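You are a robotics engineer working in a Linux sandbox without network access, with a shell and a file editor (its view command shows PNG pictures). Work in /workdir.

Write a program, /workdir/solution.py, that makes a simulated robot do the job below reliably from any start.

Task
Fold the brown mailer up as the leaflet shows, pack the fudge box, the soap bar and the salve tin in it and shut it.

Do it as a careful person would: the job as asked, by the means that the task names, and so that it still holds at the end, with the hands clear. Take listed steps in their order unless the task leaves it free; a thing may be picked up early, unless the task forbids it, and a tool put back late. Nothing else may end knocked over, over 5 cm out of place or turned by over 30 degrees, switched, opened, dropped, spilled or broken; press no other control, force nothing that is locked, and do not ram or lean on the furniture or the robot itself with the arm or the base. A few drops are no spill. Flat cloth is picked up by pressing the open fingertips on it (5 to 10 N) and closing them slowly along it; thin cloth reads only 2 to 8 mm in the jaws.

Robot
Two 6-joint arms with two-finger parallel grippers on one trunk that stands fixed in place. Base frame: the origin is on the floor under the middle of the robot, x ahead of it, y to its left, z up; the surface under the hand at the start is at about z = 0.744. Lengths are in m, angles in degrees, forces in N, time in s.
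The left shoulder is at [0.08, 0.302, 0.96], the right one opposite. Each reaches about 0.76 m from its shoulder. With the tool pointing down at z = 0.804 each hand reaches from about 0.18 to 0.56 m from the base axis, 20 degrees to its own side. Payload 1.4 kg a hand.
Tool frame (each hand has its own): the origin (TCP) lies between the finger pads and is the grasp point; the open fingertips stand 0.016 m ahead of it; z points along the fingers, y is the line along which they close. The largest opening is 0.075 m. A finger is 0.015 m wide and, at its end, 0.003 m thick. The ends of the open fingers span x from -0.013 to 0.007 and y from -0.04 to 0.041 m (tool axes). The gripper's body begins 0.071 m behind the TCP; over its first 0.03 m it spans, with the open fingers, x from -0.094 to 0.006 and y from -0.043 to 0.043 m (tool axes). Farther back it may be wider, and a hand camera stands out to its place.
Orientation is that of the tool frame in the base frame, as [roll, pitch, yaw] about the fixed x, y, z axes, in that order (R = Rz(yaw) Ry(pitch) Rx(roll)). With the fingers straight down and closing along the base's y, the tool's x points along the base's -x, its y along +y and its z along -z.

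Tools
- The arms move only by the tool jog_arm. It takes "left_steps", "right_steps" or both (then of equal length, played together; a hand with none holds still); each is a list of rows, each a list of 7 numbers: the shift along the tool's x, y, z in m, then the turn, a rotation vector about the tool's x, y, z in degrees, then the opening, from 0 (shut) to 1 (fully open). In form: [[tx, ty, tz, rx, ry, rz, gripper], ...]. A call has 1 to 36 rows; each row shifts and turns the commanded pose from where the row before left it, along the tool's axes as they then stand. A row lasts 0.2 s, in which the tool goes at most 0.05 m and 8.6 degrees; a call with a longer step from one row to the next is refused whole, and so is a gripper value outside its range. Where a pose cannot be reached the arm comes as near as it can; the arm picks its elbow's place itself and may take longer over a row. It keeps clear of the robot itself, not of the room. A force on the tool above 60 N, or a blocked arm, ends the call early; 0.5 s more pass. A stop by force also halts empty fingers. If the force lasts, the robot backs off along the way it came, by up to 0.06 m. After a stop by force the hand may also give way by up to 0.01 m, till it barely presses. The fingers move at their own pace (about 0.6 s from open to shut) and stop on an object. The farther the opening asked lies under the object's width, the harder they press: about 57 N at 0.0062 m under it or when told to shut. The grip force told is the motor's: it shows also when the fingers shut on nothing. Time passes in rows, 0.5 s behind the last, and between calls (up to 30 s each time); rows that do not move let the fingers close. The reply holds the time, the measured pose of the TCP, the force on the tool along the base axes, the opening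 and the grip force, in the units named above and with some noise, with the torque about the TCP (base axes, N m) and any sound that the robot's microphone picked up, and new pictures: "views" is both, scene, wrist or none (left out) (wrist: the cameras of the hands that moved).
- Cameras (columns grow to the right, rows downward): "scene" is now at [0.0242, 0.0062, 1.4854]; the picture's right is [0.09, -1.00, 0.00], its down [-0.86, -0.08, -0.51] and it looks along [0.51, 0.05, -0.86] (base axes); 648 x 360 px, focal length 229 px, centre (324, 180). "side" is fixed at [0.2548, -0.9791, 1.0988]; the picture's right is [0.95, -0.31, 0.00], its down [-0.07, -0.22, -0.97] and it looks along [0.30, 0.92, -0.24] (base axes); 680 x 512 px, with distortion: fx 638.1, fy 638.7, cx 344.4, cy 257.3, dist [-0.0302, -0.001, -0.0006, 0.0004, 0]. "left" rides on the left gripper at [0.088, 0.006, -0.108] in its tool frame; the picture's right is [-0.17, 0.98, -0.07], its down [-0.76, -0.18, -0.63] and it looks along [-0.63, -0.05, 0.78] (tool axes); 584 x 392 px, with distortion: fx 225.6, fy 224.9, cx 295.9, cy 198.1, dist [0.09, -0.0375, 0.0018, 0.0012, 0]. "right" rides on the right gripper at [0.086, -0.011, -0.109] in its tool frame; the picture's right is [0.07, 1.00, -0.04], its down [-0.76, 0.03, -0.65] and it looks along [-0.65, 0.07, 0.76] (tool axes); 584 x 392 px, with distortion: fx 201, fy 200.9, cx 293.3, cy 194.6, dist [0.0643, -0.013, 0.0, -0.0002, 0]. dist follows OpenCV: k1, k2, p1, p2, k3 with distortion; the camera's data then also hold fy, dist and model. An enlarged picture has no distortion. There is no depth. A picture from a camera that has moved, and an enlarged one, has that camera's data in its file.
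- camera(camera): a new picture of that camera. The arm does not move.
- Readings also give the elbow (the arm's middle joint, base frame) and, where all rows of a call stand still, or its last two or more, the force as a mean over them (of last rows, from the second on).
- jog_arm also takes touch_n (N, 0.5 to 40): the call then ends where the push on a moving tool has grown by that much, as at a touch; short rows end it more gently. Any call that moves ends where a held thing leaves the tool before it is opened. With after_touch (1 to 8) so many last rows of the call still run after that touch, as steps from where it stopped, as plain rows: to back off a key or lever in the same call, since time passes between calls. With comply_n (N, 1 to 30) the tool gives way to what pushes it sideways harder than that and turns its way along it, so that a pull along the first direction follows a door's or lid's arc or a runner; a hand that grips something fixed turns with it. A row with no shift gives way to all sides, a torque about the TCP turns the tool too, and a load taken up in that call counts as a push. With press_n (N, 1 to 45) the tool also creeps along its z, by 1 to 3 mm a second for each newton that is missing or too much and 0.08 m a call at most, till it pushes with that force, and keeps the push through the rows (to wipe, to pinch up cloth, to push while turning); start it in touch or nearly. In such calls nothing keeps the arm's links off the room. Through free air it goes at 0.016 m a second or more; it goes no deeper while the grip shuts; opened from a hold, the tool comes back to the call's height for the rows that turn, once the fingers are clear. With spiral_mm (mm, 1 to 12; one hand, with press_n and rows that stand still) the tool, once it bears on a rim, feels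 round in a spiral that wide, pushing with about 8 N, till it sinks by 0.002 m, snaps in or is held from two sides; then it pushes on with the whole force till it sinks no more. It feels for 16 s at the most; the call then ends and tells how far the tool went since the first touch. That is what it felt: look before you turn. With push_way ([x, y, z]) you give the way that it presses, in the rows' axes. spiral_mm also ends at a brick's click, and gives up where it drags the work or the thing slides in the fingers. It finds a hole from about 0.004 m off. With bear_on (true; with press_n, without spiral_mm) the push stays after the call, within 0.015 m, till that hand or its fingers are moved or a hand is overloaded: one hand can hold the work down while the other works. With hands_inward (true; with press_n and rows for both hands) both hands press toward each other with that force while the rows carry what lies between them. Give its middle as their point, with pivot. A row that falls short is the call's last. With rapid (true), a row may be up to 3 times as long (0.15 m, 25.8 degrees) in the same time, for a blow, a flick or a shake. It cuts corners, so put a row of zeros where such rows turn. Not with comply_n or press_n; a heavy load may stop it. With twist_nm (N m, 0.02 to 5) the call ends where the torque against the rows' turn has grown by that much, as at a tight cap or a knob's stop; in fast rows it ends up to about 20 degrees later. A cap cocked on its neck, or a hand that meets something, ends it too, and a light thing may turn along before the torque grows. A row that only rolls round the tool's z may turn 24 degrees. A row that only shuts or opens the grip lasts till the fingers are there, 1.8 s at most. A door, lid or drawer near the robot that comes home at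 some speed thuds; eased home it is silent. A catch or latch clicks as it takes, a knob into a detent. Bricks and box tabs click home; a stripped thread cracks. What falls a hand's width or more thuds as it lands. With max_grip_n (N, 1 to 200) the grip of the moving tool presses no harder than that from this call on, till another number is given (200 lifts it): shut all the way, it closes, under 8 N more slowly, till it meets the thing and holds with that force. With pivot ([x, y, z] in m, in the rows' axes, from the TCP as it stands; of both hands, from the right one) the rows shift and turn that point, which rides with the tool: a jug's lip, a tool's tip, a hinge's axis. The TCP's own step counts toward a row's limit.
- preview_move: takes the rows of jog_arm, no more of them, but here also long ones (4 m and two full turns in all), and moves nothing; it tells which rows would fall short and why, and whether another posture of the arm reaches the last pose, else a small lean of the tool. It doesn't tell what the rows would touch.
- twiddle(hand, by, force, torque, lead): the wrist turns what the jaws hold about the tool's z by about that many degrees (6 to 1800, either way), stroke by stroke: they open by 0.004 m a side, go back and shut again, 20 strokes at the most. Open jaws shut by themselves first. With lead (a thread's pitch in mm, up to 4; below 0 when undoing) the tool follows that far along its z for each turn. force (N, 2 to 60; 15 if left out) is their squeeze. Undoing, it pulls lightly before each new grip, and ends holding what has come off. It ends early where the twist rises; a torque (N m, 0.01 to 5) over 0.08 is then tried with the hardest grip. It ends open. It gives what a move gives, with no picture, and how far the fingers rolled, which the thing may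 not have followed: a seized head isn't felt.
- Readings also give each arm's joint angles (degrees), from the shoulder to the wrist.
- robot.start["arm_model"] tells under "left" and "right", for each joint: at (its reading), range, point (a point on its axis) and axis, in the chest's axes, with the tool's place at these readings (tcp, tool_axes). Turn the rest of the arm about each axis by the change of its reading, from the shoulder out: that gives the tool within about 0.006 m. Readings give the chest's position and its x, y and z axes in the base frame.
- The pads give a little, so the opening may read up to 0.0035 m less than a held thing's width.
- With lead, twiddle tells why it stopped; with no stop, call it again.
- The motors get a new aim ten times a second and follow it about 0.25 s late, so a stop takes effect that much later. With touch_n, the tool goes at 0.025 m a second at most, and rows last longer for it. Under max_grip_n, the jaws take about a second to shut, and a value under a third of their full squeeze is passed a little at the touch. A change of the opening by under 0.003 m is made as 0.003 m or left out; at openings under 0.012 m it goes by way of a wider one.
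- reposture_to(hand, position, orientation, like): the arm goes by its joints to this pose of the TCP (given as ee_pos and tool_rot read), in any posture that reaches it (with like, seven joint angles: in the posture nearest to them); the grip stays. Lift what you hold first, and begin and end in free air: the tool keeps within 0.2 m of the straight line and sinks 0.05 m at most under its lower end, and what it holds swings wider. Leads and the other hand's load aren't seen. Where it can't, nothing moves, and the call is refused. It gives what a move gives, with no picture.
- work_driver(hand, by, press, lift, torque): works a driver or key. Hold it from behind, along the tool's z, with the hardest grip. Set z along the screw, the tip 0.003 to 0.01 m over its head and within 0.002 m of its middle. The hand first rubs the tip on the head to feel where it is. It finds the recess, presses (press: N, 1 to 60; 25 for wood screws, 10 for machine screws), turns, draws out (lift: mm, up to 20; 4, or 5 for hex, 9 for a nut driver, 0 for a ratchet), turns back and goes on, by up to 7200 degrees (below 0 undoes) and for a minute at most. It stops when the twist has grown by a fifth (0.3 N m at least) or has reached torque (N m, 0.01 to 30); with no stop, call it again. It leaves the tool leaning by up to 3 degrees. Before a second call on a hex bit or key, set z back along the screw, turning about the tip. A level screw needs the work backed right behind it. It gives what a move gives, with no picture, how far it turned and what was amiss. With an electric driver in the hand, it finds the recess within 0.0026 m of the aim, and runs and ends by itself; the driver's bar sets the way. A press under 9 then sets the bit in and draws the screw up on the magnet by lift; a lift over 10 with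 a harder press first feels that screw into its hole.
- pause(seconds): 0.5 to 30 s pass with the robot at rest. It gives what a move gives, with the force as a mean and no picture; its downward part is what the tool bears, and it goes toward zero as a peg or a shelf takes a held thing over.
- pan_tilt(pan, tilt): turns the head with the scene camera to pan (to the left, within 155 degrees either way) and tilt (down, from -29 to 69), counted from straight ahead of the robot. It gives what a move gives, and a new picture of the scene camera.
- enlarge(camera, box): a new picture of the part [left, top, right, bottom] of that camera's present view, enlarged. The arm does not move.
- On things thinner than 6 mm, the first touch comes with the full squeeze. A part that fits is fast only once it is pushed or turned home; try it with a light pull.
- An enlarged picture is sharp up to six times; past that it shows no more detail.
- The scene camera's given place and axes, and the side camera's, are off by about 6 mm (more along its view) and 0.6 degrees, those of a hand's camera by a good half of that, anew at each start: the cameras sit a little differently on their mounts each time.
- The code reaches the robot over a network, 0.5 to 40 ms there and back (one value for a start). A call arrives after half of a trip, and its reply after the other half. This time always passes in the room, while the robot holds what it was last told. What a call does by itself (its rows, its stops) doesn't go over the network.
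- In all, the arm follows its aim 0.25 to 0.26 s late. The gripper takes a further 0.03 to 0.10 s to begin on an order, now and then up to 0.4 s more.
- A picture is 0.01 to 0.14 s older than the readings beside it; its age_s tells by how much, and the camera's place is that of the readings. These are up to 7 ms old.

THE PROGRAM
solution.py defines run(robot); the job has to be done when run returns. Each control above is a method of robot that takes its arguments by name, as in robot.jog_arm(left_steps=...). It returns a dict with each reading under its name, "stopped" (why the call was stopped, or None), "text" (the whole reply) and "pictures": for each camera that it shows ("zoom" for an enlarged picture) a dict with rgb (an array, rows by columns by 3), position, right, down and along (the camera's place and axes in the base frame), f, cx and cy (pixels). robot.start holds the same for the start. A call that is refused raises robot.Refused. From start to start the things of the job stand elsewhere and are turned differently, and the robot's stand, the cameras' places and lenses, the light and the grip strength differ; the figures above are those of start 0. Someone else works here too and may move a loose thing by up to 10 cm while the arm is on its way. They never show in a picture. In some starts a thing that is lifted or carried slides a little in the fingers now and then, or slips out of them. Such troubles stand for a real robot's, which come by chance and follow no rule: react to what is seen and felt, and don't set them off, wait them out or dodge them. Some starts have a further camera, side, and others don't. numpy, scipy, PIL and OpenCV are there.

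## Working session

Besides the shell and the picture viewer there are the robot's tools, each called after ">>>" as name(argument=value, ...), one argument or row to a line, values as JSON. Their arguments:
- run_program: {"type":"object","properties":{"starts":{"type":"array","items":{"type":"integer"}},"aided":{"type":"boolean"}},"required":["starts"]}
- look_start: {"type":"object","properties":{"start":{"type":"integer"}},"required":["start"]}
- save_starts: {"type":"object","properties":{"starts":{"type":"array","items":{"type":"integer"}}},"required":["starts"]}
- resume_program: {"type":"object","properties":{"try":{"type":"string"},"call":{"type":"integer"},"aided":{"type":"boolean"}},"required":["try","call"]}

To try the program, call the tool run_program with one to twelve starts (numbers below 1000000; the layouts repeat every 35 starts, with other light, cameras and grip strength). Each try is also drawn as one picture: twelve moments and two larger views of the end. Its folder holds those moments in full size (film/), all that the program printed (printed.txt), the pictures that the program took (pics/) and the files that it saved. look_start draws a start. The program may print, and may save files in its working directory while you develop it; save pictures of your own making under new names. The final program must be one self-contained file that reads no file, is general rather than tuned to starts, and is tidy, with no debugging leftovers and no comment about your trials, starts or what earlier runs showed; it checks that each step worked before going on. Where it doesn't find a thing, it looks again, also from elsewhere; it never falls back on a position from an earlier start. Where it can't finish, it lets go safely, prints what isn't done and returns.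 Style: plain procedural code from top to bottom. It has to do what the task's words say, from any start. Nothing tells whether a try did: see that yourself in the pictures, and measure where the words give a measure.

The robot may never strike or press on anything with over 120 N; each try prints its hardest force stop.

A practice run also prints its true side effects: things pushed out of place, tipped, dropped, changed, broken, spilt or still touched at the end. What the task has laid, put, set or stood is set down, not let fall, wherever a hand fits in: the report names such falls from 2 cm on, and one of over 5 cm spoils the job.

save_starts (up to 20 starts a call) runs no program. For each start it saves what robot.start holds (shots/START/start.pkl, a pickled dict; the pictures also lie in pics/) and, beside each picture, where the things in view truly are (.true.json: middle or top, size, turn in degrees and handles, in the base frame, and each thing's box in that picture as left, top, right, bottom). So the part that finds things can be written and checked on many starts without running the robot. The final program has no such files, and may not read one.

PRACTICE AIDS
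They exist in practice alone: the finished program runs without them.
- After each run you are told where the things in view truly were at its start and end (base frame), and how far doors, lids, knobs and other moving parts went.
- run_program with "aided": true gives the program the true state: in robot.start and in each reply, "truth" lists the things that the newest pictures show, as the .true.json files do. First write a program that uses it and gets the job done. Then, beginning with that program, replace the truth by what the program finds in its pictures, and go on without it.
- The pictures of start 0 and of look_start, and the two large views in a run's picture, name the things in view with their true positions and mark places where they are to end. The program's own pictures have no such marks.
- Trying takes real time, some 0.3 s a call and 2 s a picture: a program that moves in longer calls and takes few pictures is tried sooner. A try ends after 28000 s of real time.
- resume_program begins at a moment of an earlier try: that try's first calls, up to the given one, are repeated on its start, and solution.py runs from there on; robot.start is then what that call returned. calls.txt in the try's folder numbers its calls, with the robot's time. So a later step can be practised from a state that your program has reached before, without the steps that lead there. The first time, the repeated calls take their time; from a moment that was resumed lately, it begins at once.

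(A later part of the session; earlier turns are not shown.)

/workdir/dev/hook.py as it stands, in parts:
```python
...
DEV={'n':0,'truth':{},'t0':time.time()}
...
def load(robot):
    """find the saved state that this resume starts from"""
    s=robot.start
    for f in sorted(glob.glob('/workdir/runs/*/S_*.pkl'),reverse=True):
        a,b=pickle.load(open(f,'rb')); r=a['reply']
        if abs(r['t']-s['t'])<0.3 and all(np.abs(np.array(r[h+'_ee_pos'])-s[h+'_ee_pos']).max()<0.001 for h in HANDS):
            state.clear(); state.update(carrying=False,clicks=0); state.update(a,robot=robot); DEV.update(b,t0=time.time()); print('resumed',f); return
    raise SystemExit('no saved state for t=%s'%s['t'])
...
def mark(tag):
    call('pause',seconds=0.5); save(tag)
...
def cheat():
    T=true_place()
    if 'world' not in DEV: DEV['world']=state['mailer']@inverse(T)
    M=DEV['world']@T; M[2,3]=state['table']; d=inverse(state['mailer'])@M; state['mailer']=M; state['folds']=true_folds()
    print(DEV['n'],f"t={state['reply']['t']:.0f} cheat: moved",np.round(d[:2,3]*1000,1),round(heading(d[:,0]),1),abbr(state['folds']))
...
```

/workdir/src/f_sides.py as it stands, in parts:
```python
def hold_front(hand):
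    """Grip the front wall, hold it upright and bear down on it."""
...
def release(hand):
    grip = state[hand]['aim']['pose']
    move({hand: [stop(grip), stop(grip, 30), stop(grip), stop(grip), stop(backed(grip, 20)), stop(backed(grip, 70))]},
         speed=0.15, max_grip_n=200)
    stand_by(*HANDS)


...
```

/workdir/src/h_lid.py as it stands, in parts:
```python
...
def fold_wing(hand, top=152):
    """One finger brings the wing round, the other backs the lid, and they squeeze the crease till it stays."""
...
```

```bash
cd /workdir && cat src/b_model.py
```

```text
# ---------------------------------------------------------------- the mailer

CARD = 0.003
ACROSS = {'left': -1.0, 'right': 1.0}
ALONG = {'front': -1.0, 'back': 1.0}


def cut_panels():
    """The die-cut: for each panel its parent, a point of its crease, the way it points and its outline."""
    def both(half):
        return half + [(-x, y) for x, y in half[::-1]]

    panels = {
        'floor': (None, (0, 0), Y, both([(98.3, -59), (98.3, 59)])),
        'front wall': ('floor', (0, -59), -Y, both([(95.3, -123.6), (95.3, -59)])),
        'back wall': ('floor', (0, 59), Y, both([(95.3, 59), (95.3, 124)])),
        'lid': ('back wall', (0, 124), Y, both([(87.3, 124), (87.3, 238.6)])),
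        'tuck': ('lid', (0, 238.6), Y, both([(82.5, 238.6), (82.5, 277.6), (79.6, 286.4), (72.2, 293.8), (63.4, 296.7)])),
    }
    for side, s in ACROSS.items():
        ear = [(95.3, 62.3), (146, 62.3), (150, 66.3), (150, 106), (125, 119.5), (95.3, 121.7)]
        for name, parent, crease, outline in (
                ('front ear', 'front wall', 95.3, [(x, -y) for x, y in ear[::-1]]),
                ('back ear', 'back wall', 95.3, ear),
                ('outer wall', 'floor', 98.3, [(98.3, -60.3), (163.3, -60.3), (163.3, 60.3), (98.3, 60.3)]),
                ('wall top', side + ' outer wall', 163.3, [(163.3, -56), (170.2, -56), (170.2, 56), (163.3, 56)]),
                ('inner wall', side + ' wall top', 170.2, [(170.2, -55.7), (233, -53), (233, 53), (170.2, 55.7)]),
                ('front tab', side + ' inner wall', 233, [(233, -41.5), (236, -41.5), (236, -20.5), (233, -20.5)]),
                ('back tab', side + ' inner wall', 233, [(233, 20.5), (236, 20.5), (236, 41.5), (233, 41.5)]),
                ('wing', 'lid', 87.3, [(87.3, 126.5), (95, 128), (105, 132), (115, 139), (125, 149), (135, 162),
                                       (143, 175), (143, 211.5), (87.3, 231.3)])):
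            panels[side + ' ' + name] = (parent, (s * crease, 0), s * X, [(s * x, y) for x, y in outline][::int(s)])
    return {name: {'parent': parent, 'crease': mm(*crease, 1.5), 'axis': np.cross(way, Z),
                   'outline': mm(*[(x, y, 1.5) for x, y in outline])}
            for name, (parent, crease, way, outline) in panels.items()}


PANELS = cut_panels()


def within(name, points, margin=0.0):
    """Which points of the flat blank's plane lie in a panel."""
    corners = PANELS[name]['outline']
    outward = unit(np.cross(np.roll(corners, -1, 0) - corners, Z))
    return (points @ outward.T - (corners * outward).sum(1) < margin).all(-1)


def cut_edges():
    """Points along the cut edges of the flat blank, their outward directions and their panels."""
    points, outward, owners = [], [], []
    for name, panel in PANELS.items():
        for a, b in zip(panel['outline'], np.roll(panel['outline'], -1, 0)):
            count = int(np.linalg.norm(b - a) / 0.005)
            points += [a + (b - a) * (i + 0.5) / count for i in range(count)]
            outward += [unit(np.cross(b - a, Z))] * count
            owners += [name] * count
    points, outward, owners = np.array(points), np.array(outward), np.array(owners)
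    crease = np.any([within(name, points + 0.001 * outward) for name in PANELS], 0)
    notch = np.linalg.norm(points - mm(0, -123.6, 1.5), axis=1) < 0.012
    return points[~crease & ~notch], outward[~crease & ~notch], owners[~crease & ~notch]


EDGE_POINTS, EDGE_OUTWARD, EDGE_OWNERS = cut_edges()


def panel_poses(place, folds):
    """For each panel, the pose that carries it from the flat blank to where it is now."""
    poses = {None: place}
    for name, panel in PANELS.items():
        poses[name] = poses[panel['parent']]
        if folds.get(name):
            poses[name] = poses[name] @ about(panel['crease'], panel['axis'], folds[name])
    return poses


# ---------------------------------------------------------------- seeing

def camera_pose(picture):
    return pose(picture['position'], axes(picture['along'], x=picture['right']))


def pixels(picture, camera, points):
    seen = carry(inverse(camera), points)
    x, y = seen[..., 0] / np.maximum(seen[..., 2], 0.001), seen[..., 1] / np.maximum(seen[..., 2], 0.001)
    if picture.get('dist') is not None:
        k1, k2, p1, p2, k3 = picture['dist']
        x, y = np.clip(x, -5, 5), np.clip(y, -5, 5)
        r = np.minimum(x * x + y * y, 3)
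        x, y = x * k + 2 * p1 * x * y + p2 * (r + 2 * x * x), y * k + p1 * (r + 2 * y * y) + 2 * p2 * x * y
    return np.stack([picture['f'] * x + picture['cx'], picture.get('fy', picture['f']) * y + picture['cy']], -1)


def colours_at(picture, places):
    return cv2.remap(picture['rgb'].astype(np.float32), places.astype(np.float32), None, cv2.INTER_LINEAR)


def warmth(rgb):
    """Above 0 on the brown card, below 0 on the blue table."""
    return (rgb[..., 0] - rgb[..., 2]) / (rgb[..., 0] + rgb[..., 2] + 10)


def table_grid(cell):
    x, y = np.meshgrid(np.arange(0, 1.1, cell), np.arange(-0.9, 0.9, cell), indexing='ij')
    return np.stack([x, y, np.full(x.shape, state['table'])], -1)


def scene_picture():
    state['scene'] = call('camera', camera='scene')['pictures']['scene']
    return state['scene'], camera_pose(state['scene']) @ state['head']


def close_up(point, radius):
    """An enlarged scene picture of the ball round a point, and its camera's true pose."""
    scene = state['scene']
    camera = camera_pose(scene) @ state['head']
    size = np.array(scene['rgb'].shape[1::-1])
    half = size * np.clip(scene['f'] * radius / carry(inverse(camera), point)[2] / size[1], 1 / 12, 1 / 2)
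    middle = np.clip(pixels(scene, camera, point), half, size - half)
    box = [int(round(v)) for v in (*(middle - half), *(middle + half))]
    picture = call('enlarge', camera='scene', box=box)['pictures']['zoom']
    return picture, camera @ inverse(camera_pose(scene)) @ camera_pose(picture)


def spot_blank(picture, camera):
    """The flat blank's rough pose, by sliding its shape over a view from above; None if it isn't there."""
    grid = table_grid(0.005)
    view = np.clip(warmth(colours_at(picture, pixels(picture, camera, grid))), -0.15, 0.2)
    x, y = np.meshgrid(np.arange(-56, 57) * 0.005, np.arange(-56, 57) * 0.005, indexing='ij')
    flat = np.stack([x, y + 0.06, 0 * x], -1)
    shape = np.any([within(name, flat, 0.001) for name in PANELS], 0).astype(np.float32)
    rim = shape - 0.7 * cv2.erode(shape, np.ones((11, 11)))
    ring = cv2.dilate(shape, np.ones((11, 11))) - shape
    best, found = 0.15, None
    for yaw in range(0, 360, 3):
        stencil = cv2.warpAffine(rim / rim.sum() - ring / ring.sum(), cv2.getRotationMatrix2D((56, 56), yaw, 1), x.shape)
        score = cv2.filter2D(view, -1, stencil, borderType=cv2.BORDER_CONSTANT)
        if score.max() > best:
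            best = score.max()
            found = pose(grid[np.unravel_index(score.argmax(), score.shape)], turn(Z, yaw)) @ pose(mm(0, -60, 0))
    return found


def blank_outline(picture, camera, place, reach):
    """Points of the flat blank's outline, the way across it in the picture, and where card meets table there."""
    free = ~np.any([within(name, EDGE_POINTS + 0.008 * EDGE_OUTWARD) for name in PANELS], 0)
    points, outward = EDGE_POINTS[free], EDGE_OUTWARD[free]
    camera = inverse(place) @ camera
    points[:, 2] = np.where(((camera[:3, 3] - points) * outward).sum(1) > 0, 0, CARD)
    start = pixels(picture, camera, points)
    across = unit(pixels(picture, camera, points + 0.001 * np.cross(Z, outward)) - start + 1e-9) @ [[0, 1], [-1, 0]]
    steps = np.arange(-reach - 4, reach + 4.1, 0.5)
    rgb = colours_at(picture, start[:, None] + steps[:, None] * across[:, None])
    means = np.lib.stride_tricks.sliding_window_view(warmth(rgb), 8, 1).mean(2)
    inner, outer = means[:, :-8], means[:, 8:]
    score = np.where((inner > 0.08) & (outer < -0.04), inner - outer, 0)
    good = (score.max(1) > 0) & (unit(points - camera[:3, 3]) @ camera[:3, 2] > cos(54))
    first = score.argmax(1)
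    ramp = np.take_along_axis(rgb[..., 0] - rgb[..., 2], first[:, None] + np.arange(16), 1)
    high, low = ramp[:, :3].mean(1, keepdims=True), ramp[:, -3:].mean(1, keepdims=True)
    shift = steps[first + 3] - 0.25 + 0.5 * np.clip((ramp[:, 3:-3] - low) / np.maximum(high - low, 1), 0, 1).sum(1)
    return points[good], across[good], (start + shift[:, None] * across)[good]


def fit_outline(picture, poses, count, reaches):
    """Fit the numbers from which poses() makes the camera's and the flat blank's pose; None if they won't fit."""
    values = np.zeros(count)
    for reach in reaches:
        points, across, found = blank_outline(picture, *poses(values), reach)
        if len(points) < 50:
            return None

        def misses(v):
            camera, place = poses(v)
            return np.r_[((pixels(picture, camera, carry(place, points)) - found) * across).sum(1), 5 * v]

        fit = least_squares(misses, values, loss='soft_l1', f_scale=max(0.4, reach / 10), x_scale=0.02)
        values = fit.x
    return poses(values) if np.median(np.abs(fit.fun)) < 0.6 else None


def locate_blank():
    """Find the flat blank with the scene camera."""
    for _ in range(3):
        rough = spot_blank(*scene_picture())
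        if rough is not None:
            picture, camera = close_up(carry(rough, mm(0, 60, 0)), 0.26)
            fit = fit_outline(picture, lambda v: (camera, rough @ nudge([v[0], v[1], 0, 0, 0, v[2]])), 3, (14, 6, 3))
            if fit is not None:
                state['mailer'] = fit[1]
                return
    require(False, 'the flat mailer cannot be found')


def survey():
    """Find the blank, and from its known shape the table's height and how the scene camera truly sits."""
    state.update(table=0.744, head=np.eye(4), folds={})
    for pan in (0, 20, -20):
        state['scene'] = call('pan_tilt', pan=pan, tilt=60)['pictures']['scene']
        rough = spot_blank(state['scene'], camera_pose(state['scene']))
        if rough is None:
            continue
        picture, told = close_up(carry(rough, mm(0, 60, 0)), 0.26)
        fit = fit_outline(picture, lambda v: (told, rough @ nudge(v)), 6, (16, 8, 3, 3))
        if fit is not None:
            level = pose(fit[1][:3, 3], axes(Z, x=fit[1][:3, 0]))
            head = camera_pose(state['scene'])
            state.update(mailer=level, table=level[2, 3], head=inverse(head) @ level @ inverse(fit[1]) @ head)
            return
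    require(False, 'the flat mailer cannot be found')


# ---------------------------------------------------------------- calibrating the arms on the flat blank

def viewpoints(hand, count):
    """Tool poses that show the blank to the hand camera and differ as much as may be, in a short round."""
    random, poses = np.random.default_rng(0), []
    middle = carry(state['mailer'], mm(0, 60, 0))
    for _ in range(1500):
        pointing = (random.uniform(-0.5, 1.2), -SIDE[hand] * random.uniform(-0.5, 1.4), -1)
        spot = (random.uniform(0.3, 0.52), SIDE[hand] * random.uniform(-0.08, 0.24), 0)
        T = tool_at(spot, axes(pointing, x=(*random.normal(size=2), 0)))
        T[2, 3] += state['table'] + random.uniform(0.08, 0.14) - carry(T, HAND_CORNERS)[:, 2].min()
        lens, sight = carry(T, mm(90, 0, -110)), T[:3, :3] @ unit((-0.35, 0, 0.9))
        if min(lens[0], carry(T, mm(-44, 0, -160))[0]) > 0.24 and sight[2] < -0.55 and leeway(hand, T) > 8:
            poses.append((np.linalg.norm(lens + sight * (middle[2] - lens[2]) / sight[2] - middle), T))
    poses = [T for _, T in sorted(poses, key=lambda entry: entry[0])[:100]]
    angles = np.array([true_angles(hand, T) * (2, 2, 2, 1, 1, 0.6) for T in poses])
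    apart = np.linalg.norm(angles[:, None] - angles, axis=2)
    chosen = [int(angles[:, 5].argmin())]
    while len(chosen) < count:
        chosen.append(int(apart[chosen].min(0).argmax()))
    tour = [chosen.pop(0)]
    while chosen:
        tour.append(chosen.pop(apart[tour[-1], chosen].argmin()))
    return [poses[i] for i in tour]


def fit_arm(hand, sightings):
    """The errors of an arm's base, joint zeros and camera mount that explain where its camera was seen to be."""
    spread = np.array([0.012, 0.008, 0.008] + [0.012] * 3 + [0.1, 1, 1, 3, 2, 3] + [0.003, 0.003, 0.005] + [0.005] * 3)
    foot = pose((0.06, 0.3 * SIDE[hand], 0.96))

    def arm(v):
        v = v * spread
        return {'base': foot @ nudge(v[:6]) @ inverse(foot), 'zeros': v[6:12], 'mount': nudge(v[12:])}

    def misses(v):
        guess = arm(v)
        gaps = [offset(true_pose(hand, q, guess), camera @ inverse(mount @ guess['mount']))
                for q, mount, camera in sightings]
        return np.r_[(np.array(gaps) / [[0.0006], [0.0025]]).ravel(), v]

    fit = least_squares(misses, least_squares(misses, np.zeros(18), ftol=1e-3).x, loss='soft_l1', f_scale=2, ftol=1e-3)
    require(np.median(np.abs(fit.fun)) < 2.5, f'the {hand} arm cannot be calibrated')
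    return arm(fit.x)


def hand_camera(hand):
    """The hand camera's picture in the last reply, and that camera's true pose."""
    picture = state['reply']['pictures'][hand]
    return picture, tool_pose(hand) @ inverse(read_pose(hand)) @ camera_pose(picture) @ state[hand]['mount']


def calibrate(hand):
    """Look at the blank from many sides, and learn from that where the arm truly is."""
    for _ in range(3):
        place, sightings = state['mailer'], []
        for T in viewpoints(hand, 12):
            move({hand: swing(hand, T, state['table'] + 0.08)}, speed=0.4, spin=100, wait=0.4, views='wrist')
            picture = state['reply']['pictures'][hand]
            told = camera_pose(picture)
            fit = fit_outline(picture, lambda v: (told @ nudge(v), place), 6, (45, 30, 15, 6, 3, 3))
            if fit is not None:
                sightings.append((joint_angles(hand, read_pose(hand)), inverse(read_pose(hand)) @ told, fit[0]))
        park()
        locate_blank()
        if len(sightings) >= 7 and np.linalg.norm(offset(place, state['mailer'])[0]) < 0.002:
            state[hand].update(fit_arm(hand, sightings))
            state[hand]['aim'] = stop(true_pose(hand, joint_angles(hand, state[hand]['order']), state[hand]), 75)
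            return
    require(False, f'the {hand} arm cannot be calibrated')
```

```bash
cd /workdir && cat src/d_lay.py src/e_walls.py
```

```text
# ---------------------------------------------------------------- laying the blank square before the robot

def on(x, y, z):
    """A place on the mailer, in mm, as a point in the room."""
    return carry(state['mailer'], mm(x, y, z))


def raised(T, height):
    return pose(mm(0, 0, height)) @ T


def aside(hand, T):
    """A tool pose, moved out to the hand's own side of the work and turned as the arm turns."""
    tip, foot = carry(T, TIP), (0.06, 0.3 * SIDE[hand], 0)
    out = tip + SIDE[hand] * Y * max(0, 0.28 - SIDE[hand] * tip[1])
    return tool_at(out, turn(Z, heading(out - foot) - heading(tip - foot)) @ T[:3, :3])


def travel(targets, floor=110, gap=None):
    """Take hands to their poses. They turn beside the work, so many mm over the table, and come in from there."""
    paths = {}
    for hand, T in targets.items():
        start = aside(hand, state[hand]['aim']['pose'])
        paths[hand] = [stop(start)] + swing(hand, aside(hand, T), state['table'] + floor / 1000, gap, start) + [stop(T)]
    move(paths, speed=0.35, spin=80)


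def stand_by(*hands):
    """Hands wait beside the work, out of the scene camera's view of it."""
    move({hand: [stop(aside(hand, state[hand]['aim']['pose']))] for hand in hands}, speed=0.35)


def lift_off(*hands):
    """Hands stop pressing, where they have got to, and rise."""
    move({hand: [stop(tool_pose(hand)), stop(raised(tool_pose(hand), 95))] for hand in hands}, speed=0.12)


def pressing_axes(hand, points):
    """The most upright tool axes with which the fingertips get to all these points; None if there are none."""
    out = unit((np.mean(points, 0) - (0.06, 0.3 * SIDE[hand], 0)) * (1, 1, 0))
    for tilt in (20, 30, 40, 50):
        R = axes(out * sin(tilt) - Z * cos(tilt), x=-X if tilt < 45 else SIDE[hand] * np.cross(out, Z))
        poses = [tool_at(point, R) for point in points]
        if carry(poses[0], HAND_CORNERS[HAND_CORNERS[:, 2] < 0])[:, 2].min() > state['table'] + 0.006:
            if all(leeway(hand, raised(T, up)) > 8 for T in poses for up in (-20, 50)):
                return R
    return None


def slide_blank(spots, goal):
    """Press fingertips on spots of the blank and slide it to a pose. False if they don't reach."""
    start = state['mailer'] @ pose(mm(0, 25, 0))
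    steps = [between(start, goal @ pose(mm(0, 25, 0)), u) @ inverse(start) for u in np.linspace(0, 1, 9)]
    tracks = {hand: [carry(step, spot) for step in steps] for hand, spot in spots.items()}
    tools = {hand: pressing_axes(hand, track) for hand, track in tracks.items()}
    if any(R is None for R in tools.values()):
        return False
    paths = {}
    for hand, track in tracks.items():
        poses = [tool_at(point, tools[hand]) for point in track]
        pulls = 3.5 * unit(np.gradient(track, axis=0) + 1e-9) - 5 * Z
        paths[hand] = [stop(poses[0]), stop(poses[0], force=-5 * Z)] + [stop(T, force=F) for T, F in zip(poses, pulls)]
    travel({hand: raised(path[0]['pose'], 50) for hand, path in paths.items()}, floor=50, gap=0)
    move(paths, speed=0.1)
    for _ in range(2):
        lags = {hand: (track[-1] - carry(tool_pose(hand), TIP)) * (1, 1, 0) for hand, track in tracks.items()}
        move({hand: [stop(pose(lag) @ state[hand]['aim']['pose'], force=state[hand]['aim']['force'])]
              for hand, lag in lags.items()}, speed=0.05)
    lift_off(*spots)
    stand_by(*spots)
    return True


def lay_square():
    goal = pose((0.38, -0.02, state['table']), turn(Z, -35))
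    for _ in range(10):
        locate_blank()
        shift, spin = offset(state['mailer'], goal)
        left = np.degrees(spin[2])
        if np.linalg.norm(shift) < 0.015 and abs(left) < 5:
            return
        stroke = left / np.ceil(abs(left) / 65 + 1e-9)
        hub = carry(goal, mm(0, 25, 0))
        spread = turn(Z, -stroke / 2) @ mm(0, 105, 0)
        if not slide_blank({hand: on(0, 25, 3) + SIDE[hand] * spread for hand in HANDS},
                           pose(hub, turn(Z, stroke) @ state['mailer'][:3, :3]) @ pose(mm(0, -25, 0))):
            hand = 'left' if on(0, 60, 0)[1] > 0 else 'right'
            require(slide_blank({hand: on(0, 60, 3)}, pose(hub - on(0, 25, 0)) @ state['mailer']), 'the mailer is out of reach')
    require(False, 'the flat mailer cannot be laid square')


# ---------------------------------------------------------------- folding

CREASE = 1.15   # the moment that folds a crease, N m for each metre of it


def way(x, y, z):
    """A direction in the mailer's frame, as one in the room."""
    return state['mailer'][:3, :3] @ (x, y, z)


def leaning(across, along, camera):
    """Tool axes: the fingers point down, but by so many degrees toward the mailer's x and y."""
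    return axes(way(sin(across), cos(across) * sin(along), -cos(across) * cos(along)), x=way(*camera, 0))


def crease_frame(name, along):
    """A frame on a crease of the floor: x points along the flat flap, away from the floor, and z up."""
    panel = PANELS[name]
    return state['mailer'] @ pose(panel['crease'] + np.abs(panel['axis']) * along / 1000, axes(Z, y=-panel['axis']))


def polar(radius, angle, behind=0.0):
    """In a crease's frame, the point so far out on a flap that is folded by the angle, and so far behind it."""
    return np.array([radius * cos(angle) + behind * sin(angle), 0, radius * sin(angle) - behind * cos(angle)])


def backed(T, far):
    """A tool pose, drawn back along the fingers by so many mm."""
    return T @ pose(mm(0, 0, -far))


def press_on(hand, T, newtons, gap=0, floor=85):
    """Hold the mailer down with the fingertips."""
    travel({hand: backed(T, floor / -T[2, 2])}, floor=floor, gap=gap)
    move({hand: [stop(backed(T, 12)), stop(backed(T, 3)), stop(T), stop(T, force=4 * T[:3, 2]),
                 stop(T, force=3 * T[:3, 2] - 4 * Z), stop(T, force=-newtons * Z)]}, speed=0.15)


def let_go(*hands):
    """Hands stop pressing, draw back and stand by."""
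    aims = {hand: state[hand]['aim'] for hand in hands}
    move({hand: [dict(aim, force=0.15 * aim['force']), stop(aim['pose']), stop(backed(aim['pose'], 90))]
          for hand, aim in aims.items()}, speed=0.15)
    stand_by(*hands)


def work(hand, path, **options):
    """One hand goes through its stops while the other, which holds the mailer, braces against its push."""
    hold = state[OTHER[hand]]['aim']
    return move({hand: path, OTHER[hand]: [dict(hold, force=hold['force'] * Z - 0.75 * s['force'] * (1, 1, 0))
                                           for s in path]}, **options)


def pad(R, toward, gap):
    """The end of the pad of that finger which lies toward a direction."""
    return TIP + mm(0, np.sign(R[:, 1] @ toward) * gap / 2, 0)


def pushed_angle(hand, frame):
    """The angle of a flap that the hand is pushing."""
    x, _, z = carry(inverse(frame) @ tool_pose(hand), state[hand]['aim']['part'])
    return np.degrees(np.arctan2(z, x))


def lift_flap(hand, flap, top, tool):
    """Start a flat flap's fold: a fingertip is pushed against its cut edge and takes it along by friction."""
    frame, length = flap['frame'], flap['length']
    need = 1000 * flap['moment'] / length
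    push = 2.5 + 2 * need

    def touch(place, force=(0, 0, 0), angle=0):
        R = tool(angle)
        part = pad(R, frame[:3, 0], 75)
        return stop(tool_at(carry(frame, mm(*place)), R, part), 75, frame[:3, :3] @ force, part)

    def arc(angle, along, across, tilt):
        return touch(polar(length, angle, 1.5), polar(-along, angle, -across), tilt)

    travel({hand: touch((length + 9, 0, 50))['pose']}, floor=50, gap=75)
    move({hand: [touch((length + 9, 0, z)) for z in (12, 5, 1, -3, -6)]}, speed=0.1)
    work(hand, [touch((length + 9 - 3 * f, 0, -1.5), (-f, 0, -4)) for f in (1, 2)]
         + [touch((length, 0, -1.5), (-f, 0, -5)) for f in np.linspace(3, push, 7)]
         + [arc(a, push, need * a / 9, a) for a in (0, 3, 6)])
    aim = reached = 6
    while reached < top - 5 and aim < top + 35:
        steps = np.arange(top - reached, 0, -5)[::-1]
        work(hand, [arc(aim + a, push, need, reached + a) for a in steps], wait=0.8)
        aim, reached = aim + steps[-1], pushed_angle(hand, frame)
        where(hand, f'{aim:.0f} {reached:.0f}')
    work(hand, [arc(aim - u * (aim - top + 16), push * (1 - u), need * (1 - u), top) for u in (0.25, 0.5, 0.75, 1)]
         + [touch(polar(length, top - 16, 1.5) + (15, 0, 0), angle=top)])


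def push_flap(flap, angle, load=1.0, clear=0.0):
    """The stop at which shut fingers, reaching behind a flap's edge, hold it folded by the angle."""
    frame, depth, R = flap['frame'], flap['depth'], flap['tool'](angle)
    tilt = np.degrees(np.arctan2(-R[:, 2] @ frame[:3, 0], -R[2, 2]))
    up = depth if angle + tilt < 98 else 0
    part = pad(R, -frame[:3, 0], 4 + 0.3 * up) - mm(0, 0, up)
    radius = flap['length'] - depth + up
    need = load * 1000 * flap['moment'] / radius
    slant = max(85 - angle - tilt, np.interp(angle, (95, 120, 145, 165), (0, 22, 22, 3)) * (radius < 100))
    return dict(stop(tool_at(carry(frame, mm(*polar(radius, angle, 1.5) + clear * X)), R, part), 0,
                frame[:3, :3] @ polar(-need * sin(slant) / cos(slant), angle, -need), part), folds={flap['name']: angle})


def scoop_flap(hand, flap, top):
    """Shut fingers go down to the table beside a flap that stands off it, get under its edge and push it over."""
    low = np.degrees((flap['depth'] + 1.5) / flap['length'])
    beside = push_flap(flap, low, 0, 14)
    move({hand: [dict(beside, pose=raised(beside['pose'], 35)), beside, push_flap(flap, low, 0)]})
    work(hand, [push_flap(flap, a, min(1, a / 30)) for a in np.arange(top, low, -6)[::-1]])


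def crush_wall(hand, wall):
    """Press a wall down as far as it goes, so that it springs back no farther than upright."""
    work(hand, [push_flap(wall, a, np.interp(a, (132, 150), (1.1, 4.4))) for a in range(132, 161, 4)], wait=5.4)
    where(hand, pushed_angle(hand, wall['frame'])); some('front','back','lid','tuck')
    work(hand, [push_flap(wall, a, np.interp(a, (90, 135, 160), (0, 0.6, 2))) for a in range(155, 69, -5)])


def fold_front_wall():
    wall = {'name': 'front wall', 'frame': crease_frame('front wall', 30), 'length': 64.6, 'moment': 0.25, 'depth': 14,
            'tool': lambda a: leaning(0, np.interp(a, (90, 150), (30, 15)), (-1, 0))}
    press_on('left', tool_at(on(0, 30, 3), leaning(0, -45, (-1, 0))), 22)
    lift_flap('right', wall, 40, lambda a: leaning(0, np.clip(a, 6, 30), (-1, 0)))
    some('front wall')
    scoop_flap('right', wall, 128)
    crush_wall('right', wall)
    let_go(*HANDS)


def fold_back_wall():
    whole = {'name': 'back wall', 'frame': crease_frame('back wall', -20), 'length': 237.7, 'moment': 0.23, 'depth': 22,
             'tool': lambda a: leaning(np.interp(a, (0, 40), (25, 40)), -25, (-1, 0))}
    wall = {'name': 'back wall', 'frame': crease_frame('back wall', 0), 'length': 65, 'moment': 0.25, 'depth': 12,
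            'tool': lambda a: leaning(10, -np.interp(a, (70, 150), (50, 15)), (-1, 0))}
    press_on('right', tool_at(on(-20, 175, 3), leaning(5, 40, (-1, 0))), 22, floor=90)
    lift_flap('left', {'frame': crease_frame('tuck', -20), 'length': 58.1, 'moment': 0.23}, 40,
              lambda a: leaning(np.interp(a, (5, 30), (3, 12)), -np.clip(a, 6, 30), (-1, 0)))
    some('back wall','lid','tuck')
    lift_off('right')
    press_on('right', tool_at(on(205, 0, 3), leaning(0, 30, (0, -1))), 22, floor=90)
    scoop_flap('left', whole, 128)
    some('back wall','lid','tuck')
    work('left', [push_flap(whole, a, 0) for a in range(120, 59, -10)] + [push_flap(wall, 55, 0, 15)]
         + [push_flap(wall, a, np.interp(a, (60, 128), (0, 1))) for a in range(62, 129, 6)])
    crush_wall('left', wall)
    let_go(*HANDS)


def shift_mailer(hand, goal):
    """Take the mailer by its standing front wall and slide it to a pose."""
    wall = panel_poses(np.eye(4), state['folds'])['front wall']
    grips = [wall @ tool_at(mm(-SIDE[hand] * 25, -103, 1.5), axes(Y, x=s * X)) for s in (-1, 1)]
    places = [between(state['mailer'], goal, u) for u in np.linspace(0, 1, 10)]
    grip = max(grips, key=lambda T: min(leeway(hand, place @ T) for place in places))
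    back = grip @ pose(mm(0, 0, -50))
    travel({hand: places[0] @ back}, floor=90, gap=30)
    move({hand: [stop(places[0] @ grip), stop(places[0] @ grip, 0)]}, speed=0.1, max_grip_n=15)
    move({hand: [stop(place @ grip) for place in places]}, speed=0.1, spin=30, wait=0.2)
    move({hand: [stop(goal @ grip, 30), stop(goal @ back)]}, speed=0.1, max_grip_n=200)
    state['mailer'] = goal


def behind(name, spot, angle, newtons, R, clear=0):
    """The stop at which shut fingertips, behind a spot of a flap, hold it folded by the angle."""
    P = panel_poses(state['mailer'], {**state['folds'], name: angle})[name]
    return dict(stop(tool_at(carry(P, mm(*spot, -3 - clear)), R), 0, newtons * P[:3, 2]), folds={name: angle})


def from_side(hand, forward, lean, roll):
    """Tool axes that lean out to the hand's side of the mailer, swung toward its front and rolled about the fingers."""
    out = way(ACROSS[hand] * cos(forward), -sin(forward), 0)
    z = -out * sin(lean) - Z * cos(lean)
    return turn(z, ACROSS[hand] * roll) @ axes(z, x=out)


def fold_ear(hand, end, top):
    s, name = ACROSS[hand], f'{hand} {end} ear'
    spot, now = (s * 140, ALONG[end] * 74), state['folds'].get(name, 0)
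    stances = {'front': ((-20, 60, -3), (55, 46, 45), (64, 57, 3)), 'back': ((8, 16, 47), (55, 55, 52), (90, 87, 97))}[end]

    def at(angle, newtons=0.0, clear=0):
        return behind(name, spot, angle, newtons, from_side(hand, *[np.interp(angle, (-45, 45, 140), v) for v in stances]), clear)

    first, last = at(now, clear=20), at(55)
    outside = pose(way(s * 0.045, 0, 0.01))
    travel({hand: raised(outside @ first['pose'], 40)}, floor=65, gap=0)
    work(hand, [stop(outside @ first['pose']), first]
         + [at(a, 1.7 * min(1, (a - now) / 40)) for a in np.linspace(now, top, 18)], wait=4)
    some(hand + ' ' + end, 't wall', 'k wall')
    work(hand, [at(a) for a in np.linspace(top - 10, 55, 7)]
         + [stop(outside @ last['pose']), stop(raised(outside @ last['pose'], 50))])
```

```bash
cd /workdir && cat src/f_sides.py src/h_lid.py dev/hook.py dev/v.sh dev/dry.py dev/d8.py
```

```text
def hold_front(hand):
    """Grip the front wall, hold it upright and bear down on it."""
    s = ACROSS[hand]
    grip = tool_at(on(s * 55, -58.5, 40), leaning(-s * 32, -1, (s, 0)))
    travel({hand: backed(grip, 55)}, floor=85, gap=30)
    move({hand: [stop(backed(grip, 8)), stop(grip), stop(grip, 12), stop(grip, 0)]}, speed=0.1, max_grip_n=40, wait=0.6)
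    move({hand: [stop(grip, force=-15 * Z)]})


def release(hand):
    grip = state[hand]['aim']['pose']
    move({hand: [stop(grip), stop(grip, 30), stop(grip), stop(grip), stop(backed(grip, 20)), stop(backed(grip, 70))]},
         speed=0.15, max_grip_n=200)
    stand_by(*HANDS)


def right_back_wall(hand):
    """Nudge the back wall upright, by a wing of the lid."""
    s, R = ACROSS[hand], from_side(hand, 0, 55, 0)
    spots = [tool_at(on(s * x, y, 128), R) for x, y in ((175, 108), (131, 108), (131, 84), (131, 77), (131, 73), (131, 71), (131, 71), (131, 71), (131, 85), (175, 90))]
    travel({hand: spots[0]}, gap=0)
    work(hand, [stop(T) for T in spots[1:]], speed=0.08)


def raise_side(hand):
    s, name = ACROSS[hand], hand + ' outer wall'
    lift_flap(hand, {'frame': crease_frame(hand + ' wall top', -31), 'length': 72.7, 'moment': 0.17}, 45,
              lambda a: leaning(-s * np.clip(a, 6, 25), np.interp(a, (3, 45), (4, 20)), (0, -1)))
    some(hand)
    scoop_flap(hand, {'name': name, 'frame': crease_frame(name, -3), 'length': 134.7, 'moment': 0.15, 'depth': 16,
                      'tool': lambda a: leaning(-s * np.interp(a, (50, 100), (27, 20)), 31, (0, -1))}, 100)
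    some(hand, 'k wall')


def side_stop(hand, point, tilt, gap, force=(0, 0, 0), back=0):
    """The stop that puts the inner fingertip on a point, given in the frame of the side's floor crease."""
    frame, R = crease_frame(hand + ' outer wall', -3), leaning(-ACROSS[hand] * tilt, 31, (0, -1))
    part = pad(R, -frame[:3, 0], gap + back)
    return stop(tool_at(carry(frame, mm(*point)), R, part), gap, frame[:3, :3] @ force, part)


def roll_side(hand):
    """One finger rolls the inner wall over the ears and down, while the other keeps the outer wall up."""
    path = []
    for fold in [*range(34, 131, 6), *range(134, 167, 4)]:
        point = polar(65, 90) + polar(6.9, np.interp(fold, (30, 130), (100, 155))) + polar(47, 90 + fold, 1.5)
        pull = np.interp(fold, (80, 125, 160), (0, 0.6, 0))
        path.append(side_stop(hand, point, np.interp(fold, (30, 90), (20, 0)),
                              np.interp(fold, (40, 75, 110, 130), (0, 66, 66, 6 - point[0])),
                              np.interp(fold, (20, 45), (1.5, 2.6)) * polar(pull, 90 + fold, -1),
                              np.interp(fold, (70, 110), (5, 0))))
    work(hand, path + [side_stop(hand, (-19, 0, 21), -a, 26 + a / 2, (3, 0, 0)) for a in (3, 7, 10)], wait=0.2)
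    look(hand)
    work(hand, [side_stop(hand, (-5, 0, 23), -10, 0, (1, 0, 0))], wait=0.8, max_grip_n=40)
    look(hand)


def latch_side(hand):
    """Pinch the double wall and rock the hand, which drives the tabs into their slots; then press them home."""
    before = state['clicks']
    for _ in range(3):
        work(hand, [side_stop(hand, (-4, 0, 25), -a, 0, (a / 3, 0, -min(a, 8))) for a in (5, 0, 0, 3, 6, 9, 12, 14, 16)],
             wait=1)
        look(hand)
        if state['clicks'] > before:
            break
        work(hand, [side_stop(hand, (-8, 0, 23), -a, 12 + a * 0.7, (2, 0, 0)) for a in (16, 8, 0)])
    free = side_stop(hand, (-20, 0, 25), 0, 34)
    work(hand, [side_stop(hand, (-12, 0, 25), -14, 30), free, stop(backed(free['pose'], 65)),
                side_stop(hand, (-6, 0, 80), 0, 0)] + [side_stop(hand, (-6, 0, z), 0, 0) for z in (78, 76, 73)]
         + [side_stop(hand, (-6, 0, 69), 0, 0, (0, 0, -f)) for f in (3, 9, 15, 21)], speed=0.12, wait=1.2, max_grip_n=200)
    look(hand)
    work(hand, [side_stop(hand, (-6, 0, 69), 0, 0), stop(backed(side_stop(hand, (-6, 0, 69), 0, 0)['pose'], 40))])
    require(state['clicks'] > before, f'the tabs of the {hand} wall did not click home')


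# ---------------------------------------------------------------- shutting

def fold_wing(hand, top=152):
    """One finger brings the wing round, the other backs the lid, and they squeeze the crease till it stays."""
    s, name, R = ACROSS[hand], hand + ' wing', from_side(hand, 0, 60, 0)

    def at(angle, load=1.0, clear=0):
        load = load * min(1, angle / 18)
        folds = {'lid': state['folds']['lid'] + 12 * load * max(0, cos(angle)), name: angle}
        poses = panel_poses(state['mailer'], {**state['folds'], **folds})
        point = carry(poses[name], mm(s * 126, 182, -clear))
        gap = 1000 * carry(inverse(poses['lid']), point)[2] + np.interp(angle, (0, 60, 100, 130), (0, 20, 14, 0))
        force = 3.1 * load * (poses[name][:3, 2] - way(0, 1, 0) * max(0, -cos(angle)))
        part = pad(R, way(0, -1, 0), max(gap, 0) + np.interp(angle, (10, 110), (8, 0)))
        return dict(stop(tool_at(point, R, part), max(gap, 0), force, part), folds=folds)

    outside = pose(way(s * 0.045, 0, 0.015))
    travel({hand: outside @ at(0, 0, 25)['pose']}, gap=0)
    work(hand, [at(0, 0, 25)] + [at(a) for a in np.linspace(0, 60, 11)]); look(hand)
    work(hand, [at(a) for a in np.linspace(66, 108, 8)]); look(hand)
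    work(hand, [at(a) for a in np.linspace(114, top, 8)], wait=4); look(hand)
    work(hand, [at(a, np.interp(a, (90, top), (0, 0.6))) for a in np.linspace(top - 10, 55, 9)]
         + [stop(outside @ at(55, 0)['pose'])])


def tuck_stop(hand, lid, tuck, load=1.0, clear=0):
    """The stop at which shut fingers, on the tuck flap's edge or face, hold the lid and the flap at their angles."""
    s, folds = ACROSS[hand], {'lid': lid, 'tuck': tuck}
    poses = panel_poses(state['mailer'], {**state['folds'], **folds})
    R = leaning(0, np.interp(lid + tuck, (100, 170), (84, 50)), (s, 0))
    up = 20 if lid + tuck < 96 else 0
    part = pad(R, -Z, np.interp(lid + tuck, (110, 170), (4, 0)) + 0.3 * up) - mm(0, 0, up)
    point = carry(poses['tuck'], mm(-s * 45, 276.7 + up, 0)) + mm(0, 0, clear)
    levers = [np.cross(way(1, 0, 0), point - carry(poses[name], PANELS[name]['crease'])) for name in folds]
    moments = (0.2 * np.clip(lid / 18, 0, 1), 0.23 * np.clip((tuck - state['folds']['tuck']) / 18, 0, 1))
    force = load * np.linalg.lstsq(levers, moments, rcond=None)[0]
    return dict(stop(tool_at(point, R, part), 0, force, part), folds=folds)


def hold_side(hand):
    s = ACROSS[hand]
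    press_on(hand, tool_at(on(s * 95, 0, 68.5), leaning(-s * 33, 5, (0, -1))), 18, floor=45)


def tuck_in(hand):
    lid, tuck = state['folds']['lid'], state['folds']['tuck']
    travel({hand: tuck_stop(hand, lid, tuck, 0, 35)['pose']}, floor=150, gap=0)
    work(hand, [tuck_stop(hand, lid, tuck, 0, c) for c in (15, 7, 2)]
         + [tuck_stop(hand, lid, a) for a in np.arange(tuck, 50, 4)]); look2(hand)
    work(hand, [tuck_stop(hand, np.interp(a, (60, 110), (lid, 10)), a) for a in range(55, 111, 5)]); look2(hand)
    work(hand, [tuck_stop(hand, a, 112) for a in range(14, 55, 4)], wait=0.4); look2(hand)
    work(hand, [tuck_stop(hand, a, 112) for a in range(56, 71, 2)], wait=2); look2(hand)
    work(hand, [tuck_stop(hand, 70, a, f) for a, f in ((108, 0.7), (104, 0.3), (95, 0), (80, 0))], wait=1); look2(hand)
# dev harness: exec'd by the dev solution.py
import glob,pickle,time,os,traceback
for _f in sorted(glob.glob('/workdir/src/*.py')): exec(compile(open(_f).read(),_f,'exec'))
np.set_printoptions(precision=4,suppress=True,linewidth=170)
DEV={'n':0,'truth':{},'t0':time.time()}
_call=call
def short(n): return n.replace('brown mailer ','').replace('brown mailer','floor').replace('lid wing','wing').replace('tuck flap','tuck')
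def call(name,**kw):
    r=_call(name,**kw); DEV['n']+=1; DEV['last']=r
    DEV['truth'].update({short(t['name']):t for t in r.get('truth') or []})
    if name in('jog_arm','pause'):
        odd=[l for l in r['text'].split('\n') if not l.startswith(('t:','left_','right_','chest','head','left joints','right joints'))]
        if odd or r['stopped']: print(DEV['n'],'NOTE',str(odd)[:230],r['stopped'])
    return r
def true_folds(): return {k:v['now'] for k,v in DEV['truth'].items() if 'now' in v}
def abbr(d): return ' '.join(''.join(w[0] for w in k.split())+f'={v:.0f}' for k,v in d.items() if abs(v)>0.9)
def truth(tag=''):
    call('camera',camera='scene'); b=DEV['truth'].get('floor')
    print(DEV['n'],tag,f"t={state['reply']['t']:.0f}",(b['centre'],b['yaw'],b['tilt']) if b else '',abbr(true_folds()))
def where(hand,tag=''):
    a=state[hand]['aim']; T=tool_pose(hand); Mi=inverse(state['mailer']); r=state['reply']
    p=carry(Mi@T,a['part'])*1000
    print(DEV['n'],tag,hand,'at',np.round(p,1),'err',np.round(p-carry(Mi@a['pose'],a['part'])*1000,1),'F',np.round(-Mi[:3,:3]@r.get(hand+'_mean force',r[hand+'_force']),1),'gap',round(opening(hand)*1000,1),'q',np.round(true_angles(hand,T)))
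def side(point=(0,0,40),radius=0.16,cam='side'):
    pic=DEV['cams'].get(cam) if cam=='side' else state['scene']
    if pic is None: return
    P=carry(state['mailer'],mm(*point)); C=camera_pose(pic); size=np.array(pic['rgb'].shape[1::-1])
    half=size*np.clip(pic['f']*radius/carry(inverse(C),P)[2]/size[1],1/12,1/2); m=np.clip(pixels(pic,C,P),half,size-half)
    return call('enlarge',camera=cam,box=[int(round(v)) for v in (*(m-half),*(m+half))])
def save(tag):
    pickle.dump(({k:v for k,v in state.items() if k!='robot'},DEV),open(f"S_{tag}.pkl",'wb')); print('SAVED',tag,'at call',DEV['n'],f"t={state['reply']['t']:.0f} real={time.time()-DEV['t0']:.0f}")
def load(robot):
    """find the saved state that this resume starts from"""
    s=robot.start
    for f in sorted(glob.glob('/workdir/runs/*/S_*.pkl'),reverse=True):
        a,b=pickle.load(open(f,'rb')); r=a['reply']
        if abs(r['t']-s['t'])<0.3 and all(np.abs(np.array(r[h+'_ee_pos'])-s[h+'_ee_pos']).max()<0.001 for h in HANDS):
            state.clear(); state.update(carrying=False,clicks=0); state.update(a,robot=robot); DEV.update(b,t0=time.time()); print('resumed',f); return
    raise SystemExit('no saved state for t=%s'%s['t'])
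def begin(robot):
    DEV['cams']=robot.start['pictures']; take_over(robot)
def mark(tag):
    call('pause',seconds=0.5); save(tag)
_lb=locate_blank
def locate_blank():
    _lb(); M=state['mailer']; print(DEV['n'],'blank',np.round(M[:2,3]*1000),round(heading(M[:,0]),1),end=' | ')
_fa=fit_arm
def fit_arm(hand,s):
    a=_fa(hand,s); e=np.array([np.concatenate(offset(true_pose(hand,q,a),c@inverse(m@a['mount']))) for q,m,c in s]); print(hand,len(s),'rms',np.round(e.std(0)[:3]*1000,1)); return a
_lo=lift_off
def lift_off(*hands):
    DEV['tips']={h:carry(tool_pose(h),TIP) for h in hands}; _lo(*hands)
_sb=slide_blank
def slide_blank(spots,goal):
    M0=state['mailer']; r=_sb(spots,goal)
    if r: _lb(); print('slip',[round(1000*np.linalg.norm((carry(state['mailer']@inverse(M0),p)-DEV['tips'][h])[:2])) for h,p in spots.items()])
    return r
_mv=move
def move(paths,*a,**k):
    r=_mv(paths,*a,**k)
    if DEV.get('trace'):
        for h in paths:
            if DEV['trace'] in (1,h): where(h)
    return r
def eye(hand,part,radius=0.012):
    pic=DEV['cams'][hand]; mount=DEV.setdefault('mount'+hand,None)
    if mount is None:
        pic=call('camera',camera=hand)['pictures'][hand]; mount=DEV['mount'+hand]=inverse(read_pose(hand))@camera_pose(pic)
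    size=np.array(pic['rgb'].shape[1::-1]); half=size*np.clip(pic['f']*radius/carry(inverse(mount),part)[2]/size[1],1/16,1/2); m=np.clip(pixels(pic,mount,part),half,size-half)
    return call('enlarge',camera=hand,box=[int(round(v)) for v in (*(m-half),*(m+half))])
def true_place():
    """mailer pose from the true middles of the flat panels (truth frame)"""
    call('camera',camera='scene'); T=DEV['truth']; fo=true_folds(); P=panel_poses(np.eye(4),fo); seen=[short(t['name']) for t in DEV['last']['truth']]
    a=[];b=[]
    for n in seen:
        if n in PANELS:
            o=PANELS[n]['outline']; c=(o.min(0)+o.max(0))/2
            a.append(carry(P[n],c)); b.append(T[n]['centre'])
    a=np.array(a);b=np.array(b); A=a-a.mean(0);B=b-b.mean(0); yaw=np.degrees(np.arctan2((A[:,0]*B[:,1]-A[:,1]*B[:,0]).sum(),(A[:,:2]*B[:,:2]).sum()))
    R=turn(Z,yaw); return pose(b.mean(0)-R@a.mean(0),R)
def cheat():
    T=true_place()
    if 'world' not in DEV: DEV['world']=state['mailer']@inverse(T)
    M=DEV['world']@T; M[2,3]=state['table']; d=inverse(state['mailer'])@M; state['mailer']=M; state['folds']=true_folds()
    print(DEV['n'],f"t={state['reply']['t']:.0f} cheat: moved",np.round(d[:2,3]*1000,1),round(heading(d[:,0]),1),abbr(state['folds']))
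def some(*keys):
    if 'side' in DEV['cams']: call('camera',camera='side')
    call('camera',camera='scene'); f=true_folds(); print('    ',' '.join(''.join(w[0] for w in k.split())+f'={v:.0f}' for k,v in f.items() if any(q in k for q in keys)))
def look(h): where(h); side((ACROSS[h]*90,0,80),0.14); some(h,'t wall','k wall','lid')
def look2(h): where(h); side((0,0,110),0.17); some('lid','tuck','wing','k wall')
#!/bin/bash
# v.sh cols scale [grep] [sed range] [run]
R=${5:-$(ls -d /workdir/runs/* | tail -1)}
rm -f /workdir/pics/m.png
python3 /workdir/dev/mont.py /workdir/pics/m.png $1 $2 $(ls $R/pics/*.png | grep -v /000_ | grep -E "${3:-.}" | sed -n "${4:-p}")
# offline checker: runs the program's moves without a robot; logs leeway and clearances
import glob
for _f in sorted(glob.glob('/workdir/src/*.py')): exec(compile(open(_f).read(),_f,'exec'))
from scipy.spatial import cKDTree
np.set_printoptions(precision=3,suppress=True,linewidth=170)
LOG=[]
def _box(x,y,z,d=8):
    g=[np.linspace(a,b,max(2,int((b-a)/d)+1)) for a,b in (x,y,z)]; P=np.stack(np.meshgrid(*g),-1).reshape(-1,3)
    return P[np.any([(P[:,i]==g[i][0])|(P[:,i]==g[i][-1]) for i in range(3)],0)]
_F=[]
for h in (0,3,6,10,14,18,23,28,34,40,47,54,62,67,73):
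    lo=np.interp(h,(0,40,62,73),(-9.5,-47,-95,-100)); t=np.interp(h,(0,28,73),(2.3,6.5,27))
    for x in np.linspace(lo,4,max(3,int((4-lo)/5))):
        for y in (0,t/2,t): _F.append((x,y,16-h))
_F=np.array(_F)
_B=np.r_[_box((-94,6),(-48,48),(-87,-57)),_box((-76,-12),(-32,32),(-200,-87),12),_box((76,112),(-22,22),(-135,-92)),_box((6,80),(-8,8),(-125,-110))]
def cloud(gap): return np.r_[_F+(0,gap/2,0),(_F+(0,gap/2,0))*(1,-1,1),_B]/1000
def arm_cloud(hand,aim):
    fr=links(hand,true_angles(hand,aim['pose'])); return np.array([a[:3,3]*(1-u)+b[:3,3]*u for a,b in ((fr[2],fr[3]),(fr[3],fr[4]),(fr[4],fr[4]@pose(mm(55,0,0)))) for u in np.linspace(0,1,8)])
def panel_clear(P,place,folds,skip=()):
    out={}
    for n,T in panel_poses(place,folds).items():
        if n is None or n in skip: continue
        p=carry(inverse(T),P); c=PANELS[n]['outline']; o=unit(np.cross(np.roll(c,-1,0)-c,Z))
        d=np.maximum((p@o.T-(c*o).sum(1)).max(1),0); out[n]=np.hypot(d,np.maximum(np.abs(p[:,2]-0.0015)-0.0015,0)).min()*1000
    return out
_nr=next_row
def next_row(hand,aim):
    r=_nr(hand,aim); LOG.append((hand,aim,state[hand]['order'],state[OTHER[hand]]['aim'],state['mailer'],dict(state['folds']),state.get('tag'))); return r
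def call(name,**kw):
    r={'stopped':None,'text':'','t':0}
    for h in HANDS:
        q=true_angles(h,state[h]['aim']['pose']); T=links(h,q-sag(h,q))[-1]
        r.update({h+'_ee_pos':T[:3,3],h+'_tool_rot':Rotation.from_matrix(T[:3,:3]).as_euler('xyz',True),h+'_opening':state[h]['aim']['gap']/1000})
    state['reply']=r; return r
def fresh(x,y,yaw,folds={}):
    state.clear(); LOG.clear(); state.update(carrying=False,clicks=0,table=0.744,mailer=pose((x,y,0.744),turn(Z,yaw)),folds=dict(folds))
    for h in HANDS:
        T=tool_at((0.36,0.3*SIDE[h],0.894),axes((0.2,-0.3*SIDE[h],-1),x=-X))
        state[h]={'base':np.eye(4),'zeros':np.zeros(6),'mount':np.eye(4),'lead':np.zeros(6),'order':T,'aim':stop(T,75)}
    call('')
def worst():
    return min((min(leeway(h,a['pose']),leeway(h,o)),h,t,tuple(np.round(true_angles(h,o)).astype(int).tolist())) for h,a,o,_,_,_,t in LOG)
def report(skip={}):
    tags=[]
    for e in LOG:
        if (e[6],e[0]) not in tags: tags.append((e[6],e[0]))
    for t,h in tags:
        E=[e for e in LOG if (e[6],e[0])==(t,h)]; hh=[];tb=[];pc={}
        lw=min((min(leeway(h,e[1]['pose']),leeway(h,e[2])),np.round(true_angles(h,e[2])).astype(int).tolist()) for e in E)
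        for _,a,o,b,M,fo,_ in E:
            c=cloud(a['gap']); P=carry(a['pose'],c); Q=carry(b['pose'],cloud(b['gap'])); tq=cKDTree(Q); A=arm_cloud(h,a)
            hh.append(1000*min(tq.query(P)[0].min(),tq.query(A)[0].min()-0.04,cKDTree(arm_cloud(OTHER[h],b)).query(A)[0].min()-0.08)); tb.append(1000*(P[c[:,2]<-0.03,2].min()-0.744))
            for n,v in panel_clear(P[c[:,2]<0.005],M,{**fo,**a.get('folds',{})},skip.get(t,())).items(): pc[n]=min(v,pc.get(n,999))
            for n,v in panel_clear(A,M,{**fo,**a.get('folds',{})}).items(): pc['ARM '+n]=min(v-40,pc.get('ARM '+n,999))
            tb.append(1000*(A[:,2].min()-0.744)-40)
        print(t,h,len(E),'leeway %.0f'%lw[0],lw[1],'hands %.0f table %.0f'%(min(hh),min(tb)),{n:round(v) for n,v in pc.items() if v<12})
def some(*a): pass
def where(*a): pass
def eye(*a): pass
def side(*a): pass
def look(*a): pass
def look2(*a): pass
exec(open('/workdir/dev/dry.py').read())
fresh(0.40,0,-90,{**{n:90 for n in PANELS if 'wall' in n or 'ear' in n},'back wall':88,'tuck':15,'lid':-1})
F=state['folds']
def tag(t): state['tag']=t
for h in HANDS:
    tag('hold'+h); hold_front(OTHER[h]); tag('wing'+h); fold_wing(h); F[h+' wing']=89; tag('rel'+h); release(OTHER[h])
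tag('side'); hold_side('left'); tag('tuck'); tuck_in('right')
report()
for l,t in ((-1,25),(-1,35),(0,60),(5,90),(10,110),(40,112),(70,112)):
    a=tuck_stop('right',l,t); print(l,t,np.round(true_angles('right',a['pose'])),a['force'])
```

```bash
cd /workdir && cat > solution.py <<'EOF'
exec(open('/workdir/dev/hook.py').read())
def run(robot):
    load(robot); DEV['trace']=0
    hold_front('left'); fold_wing('right'); release('left'); cheat(); mark('w1')
    hold_front('right'); fold_wing('left'); release('right'); cheat(); mark('w2')
EOF
ls runs | tail -3; ls start0/pics; ls pics
```

```text
080_start8
081_start8
082_start8
000_left.json
000_left.png
000_right.json
000_right.png
000_scene.json
000_scene.png
000_side.json
000_side.png
m.png
```

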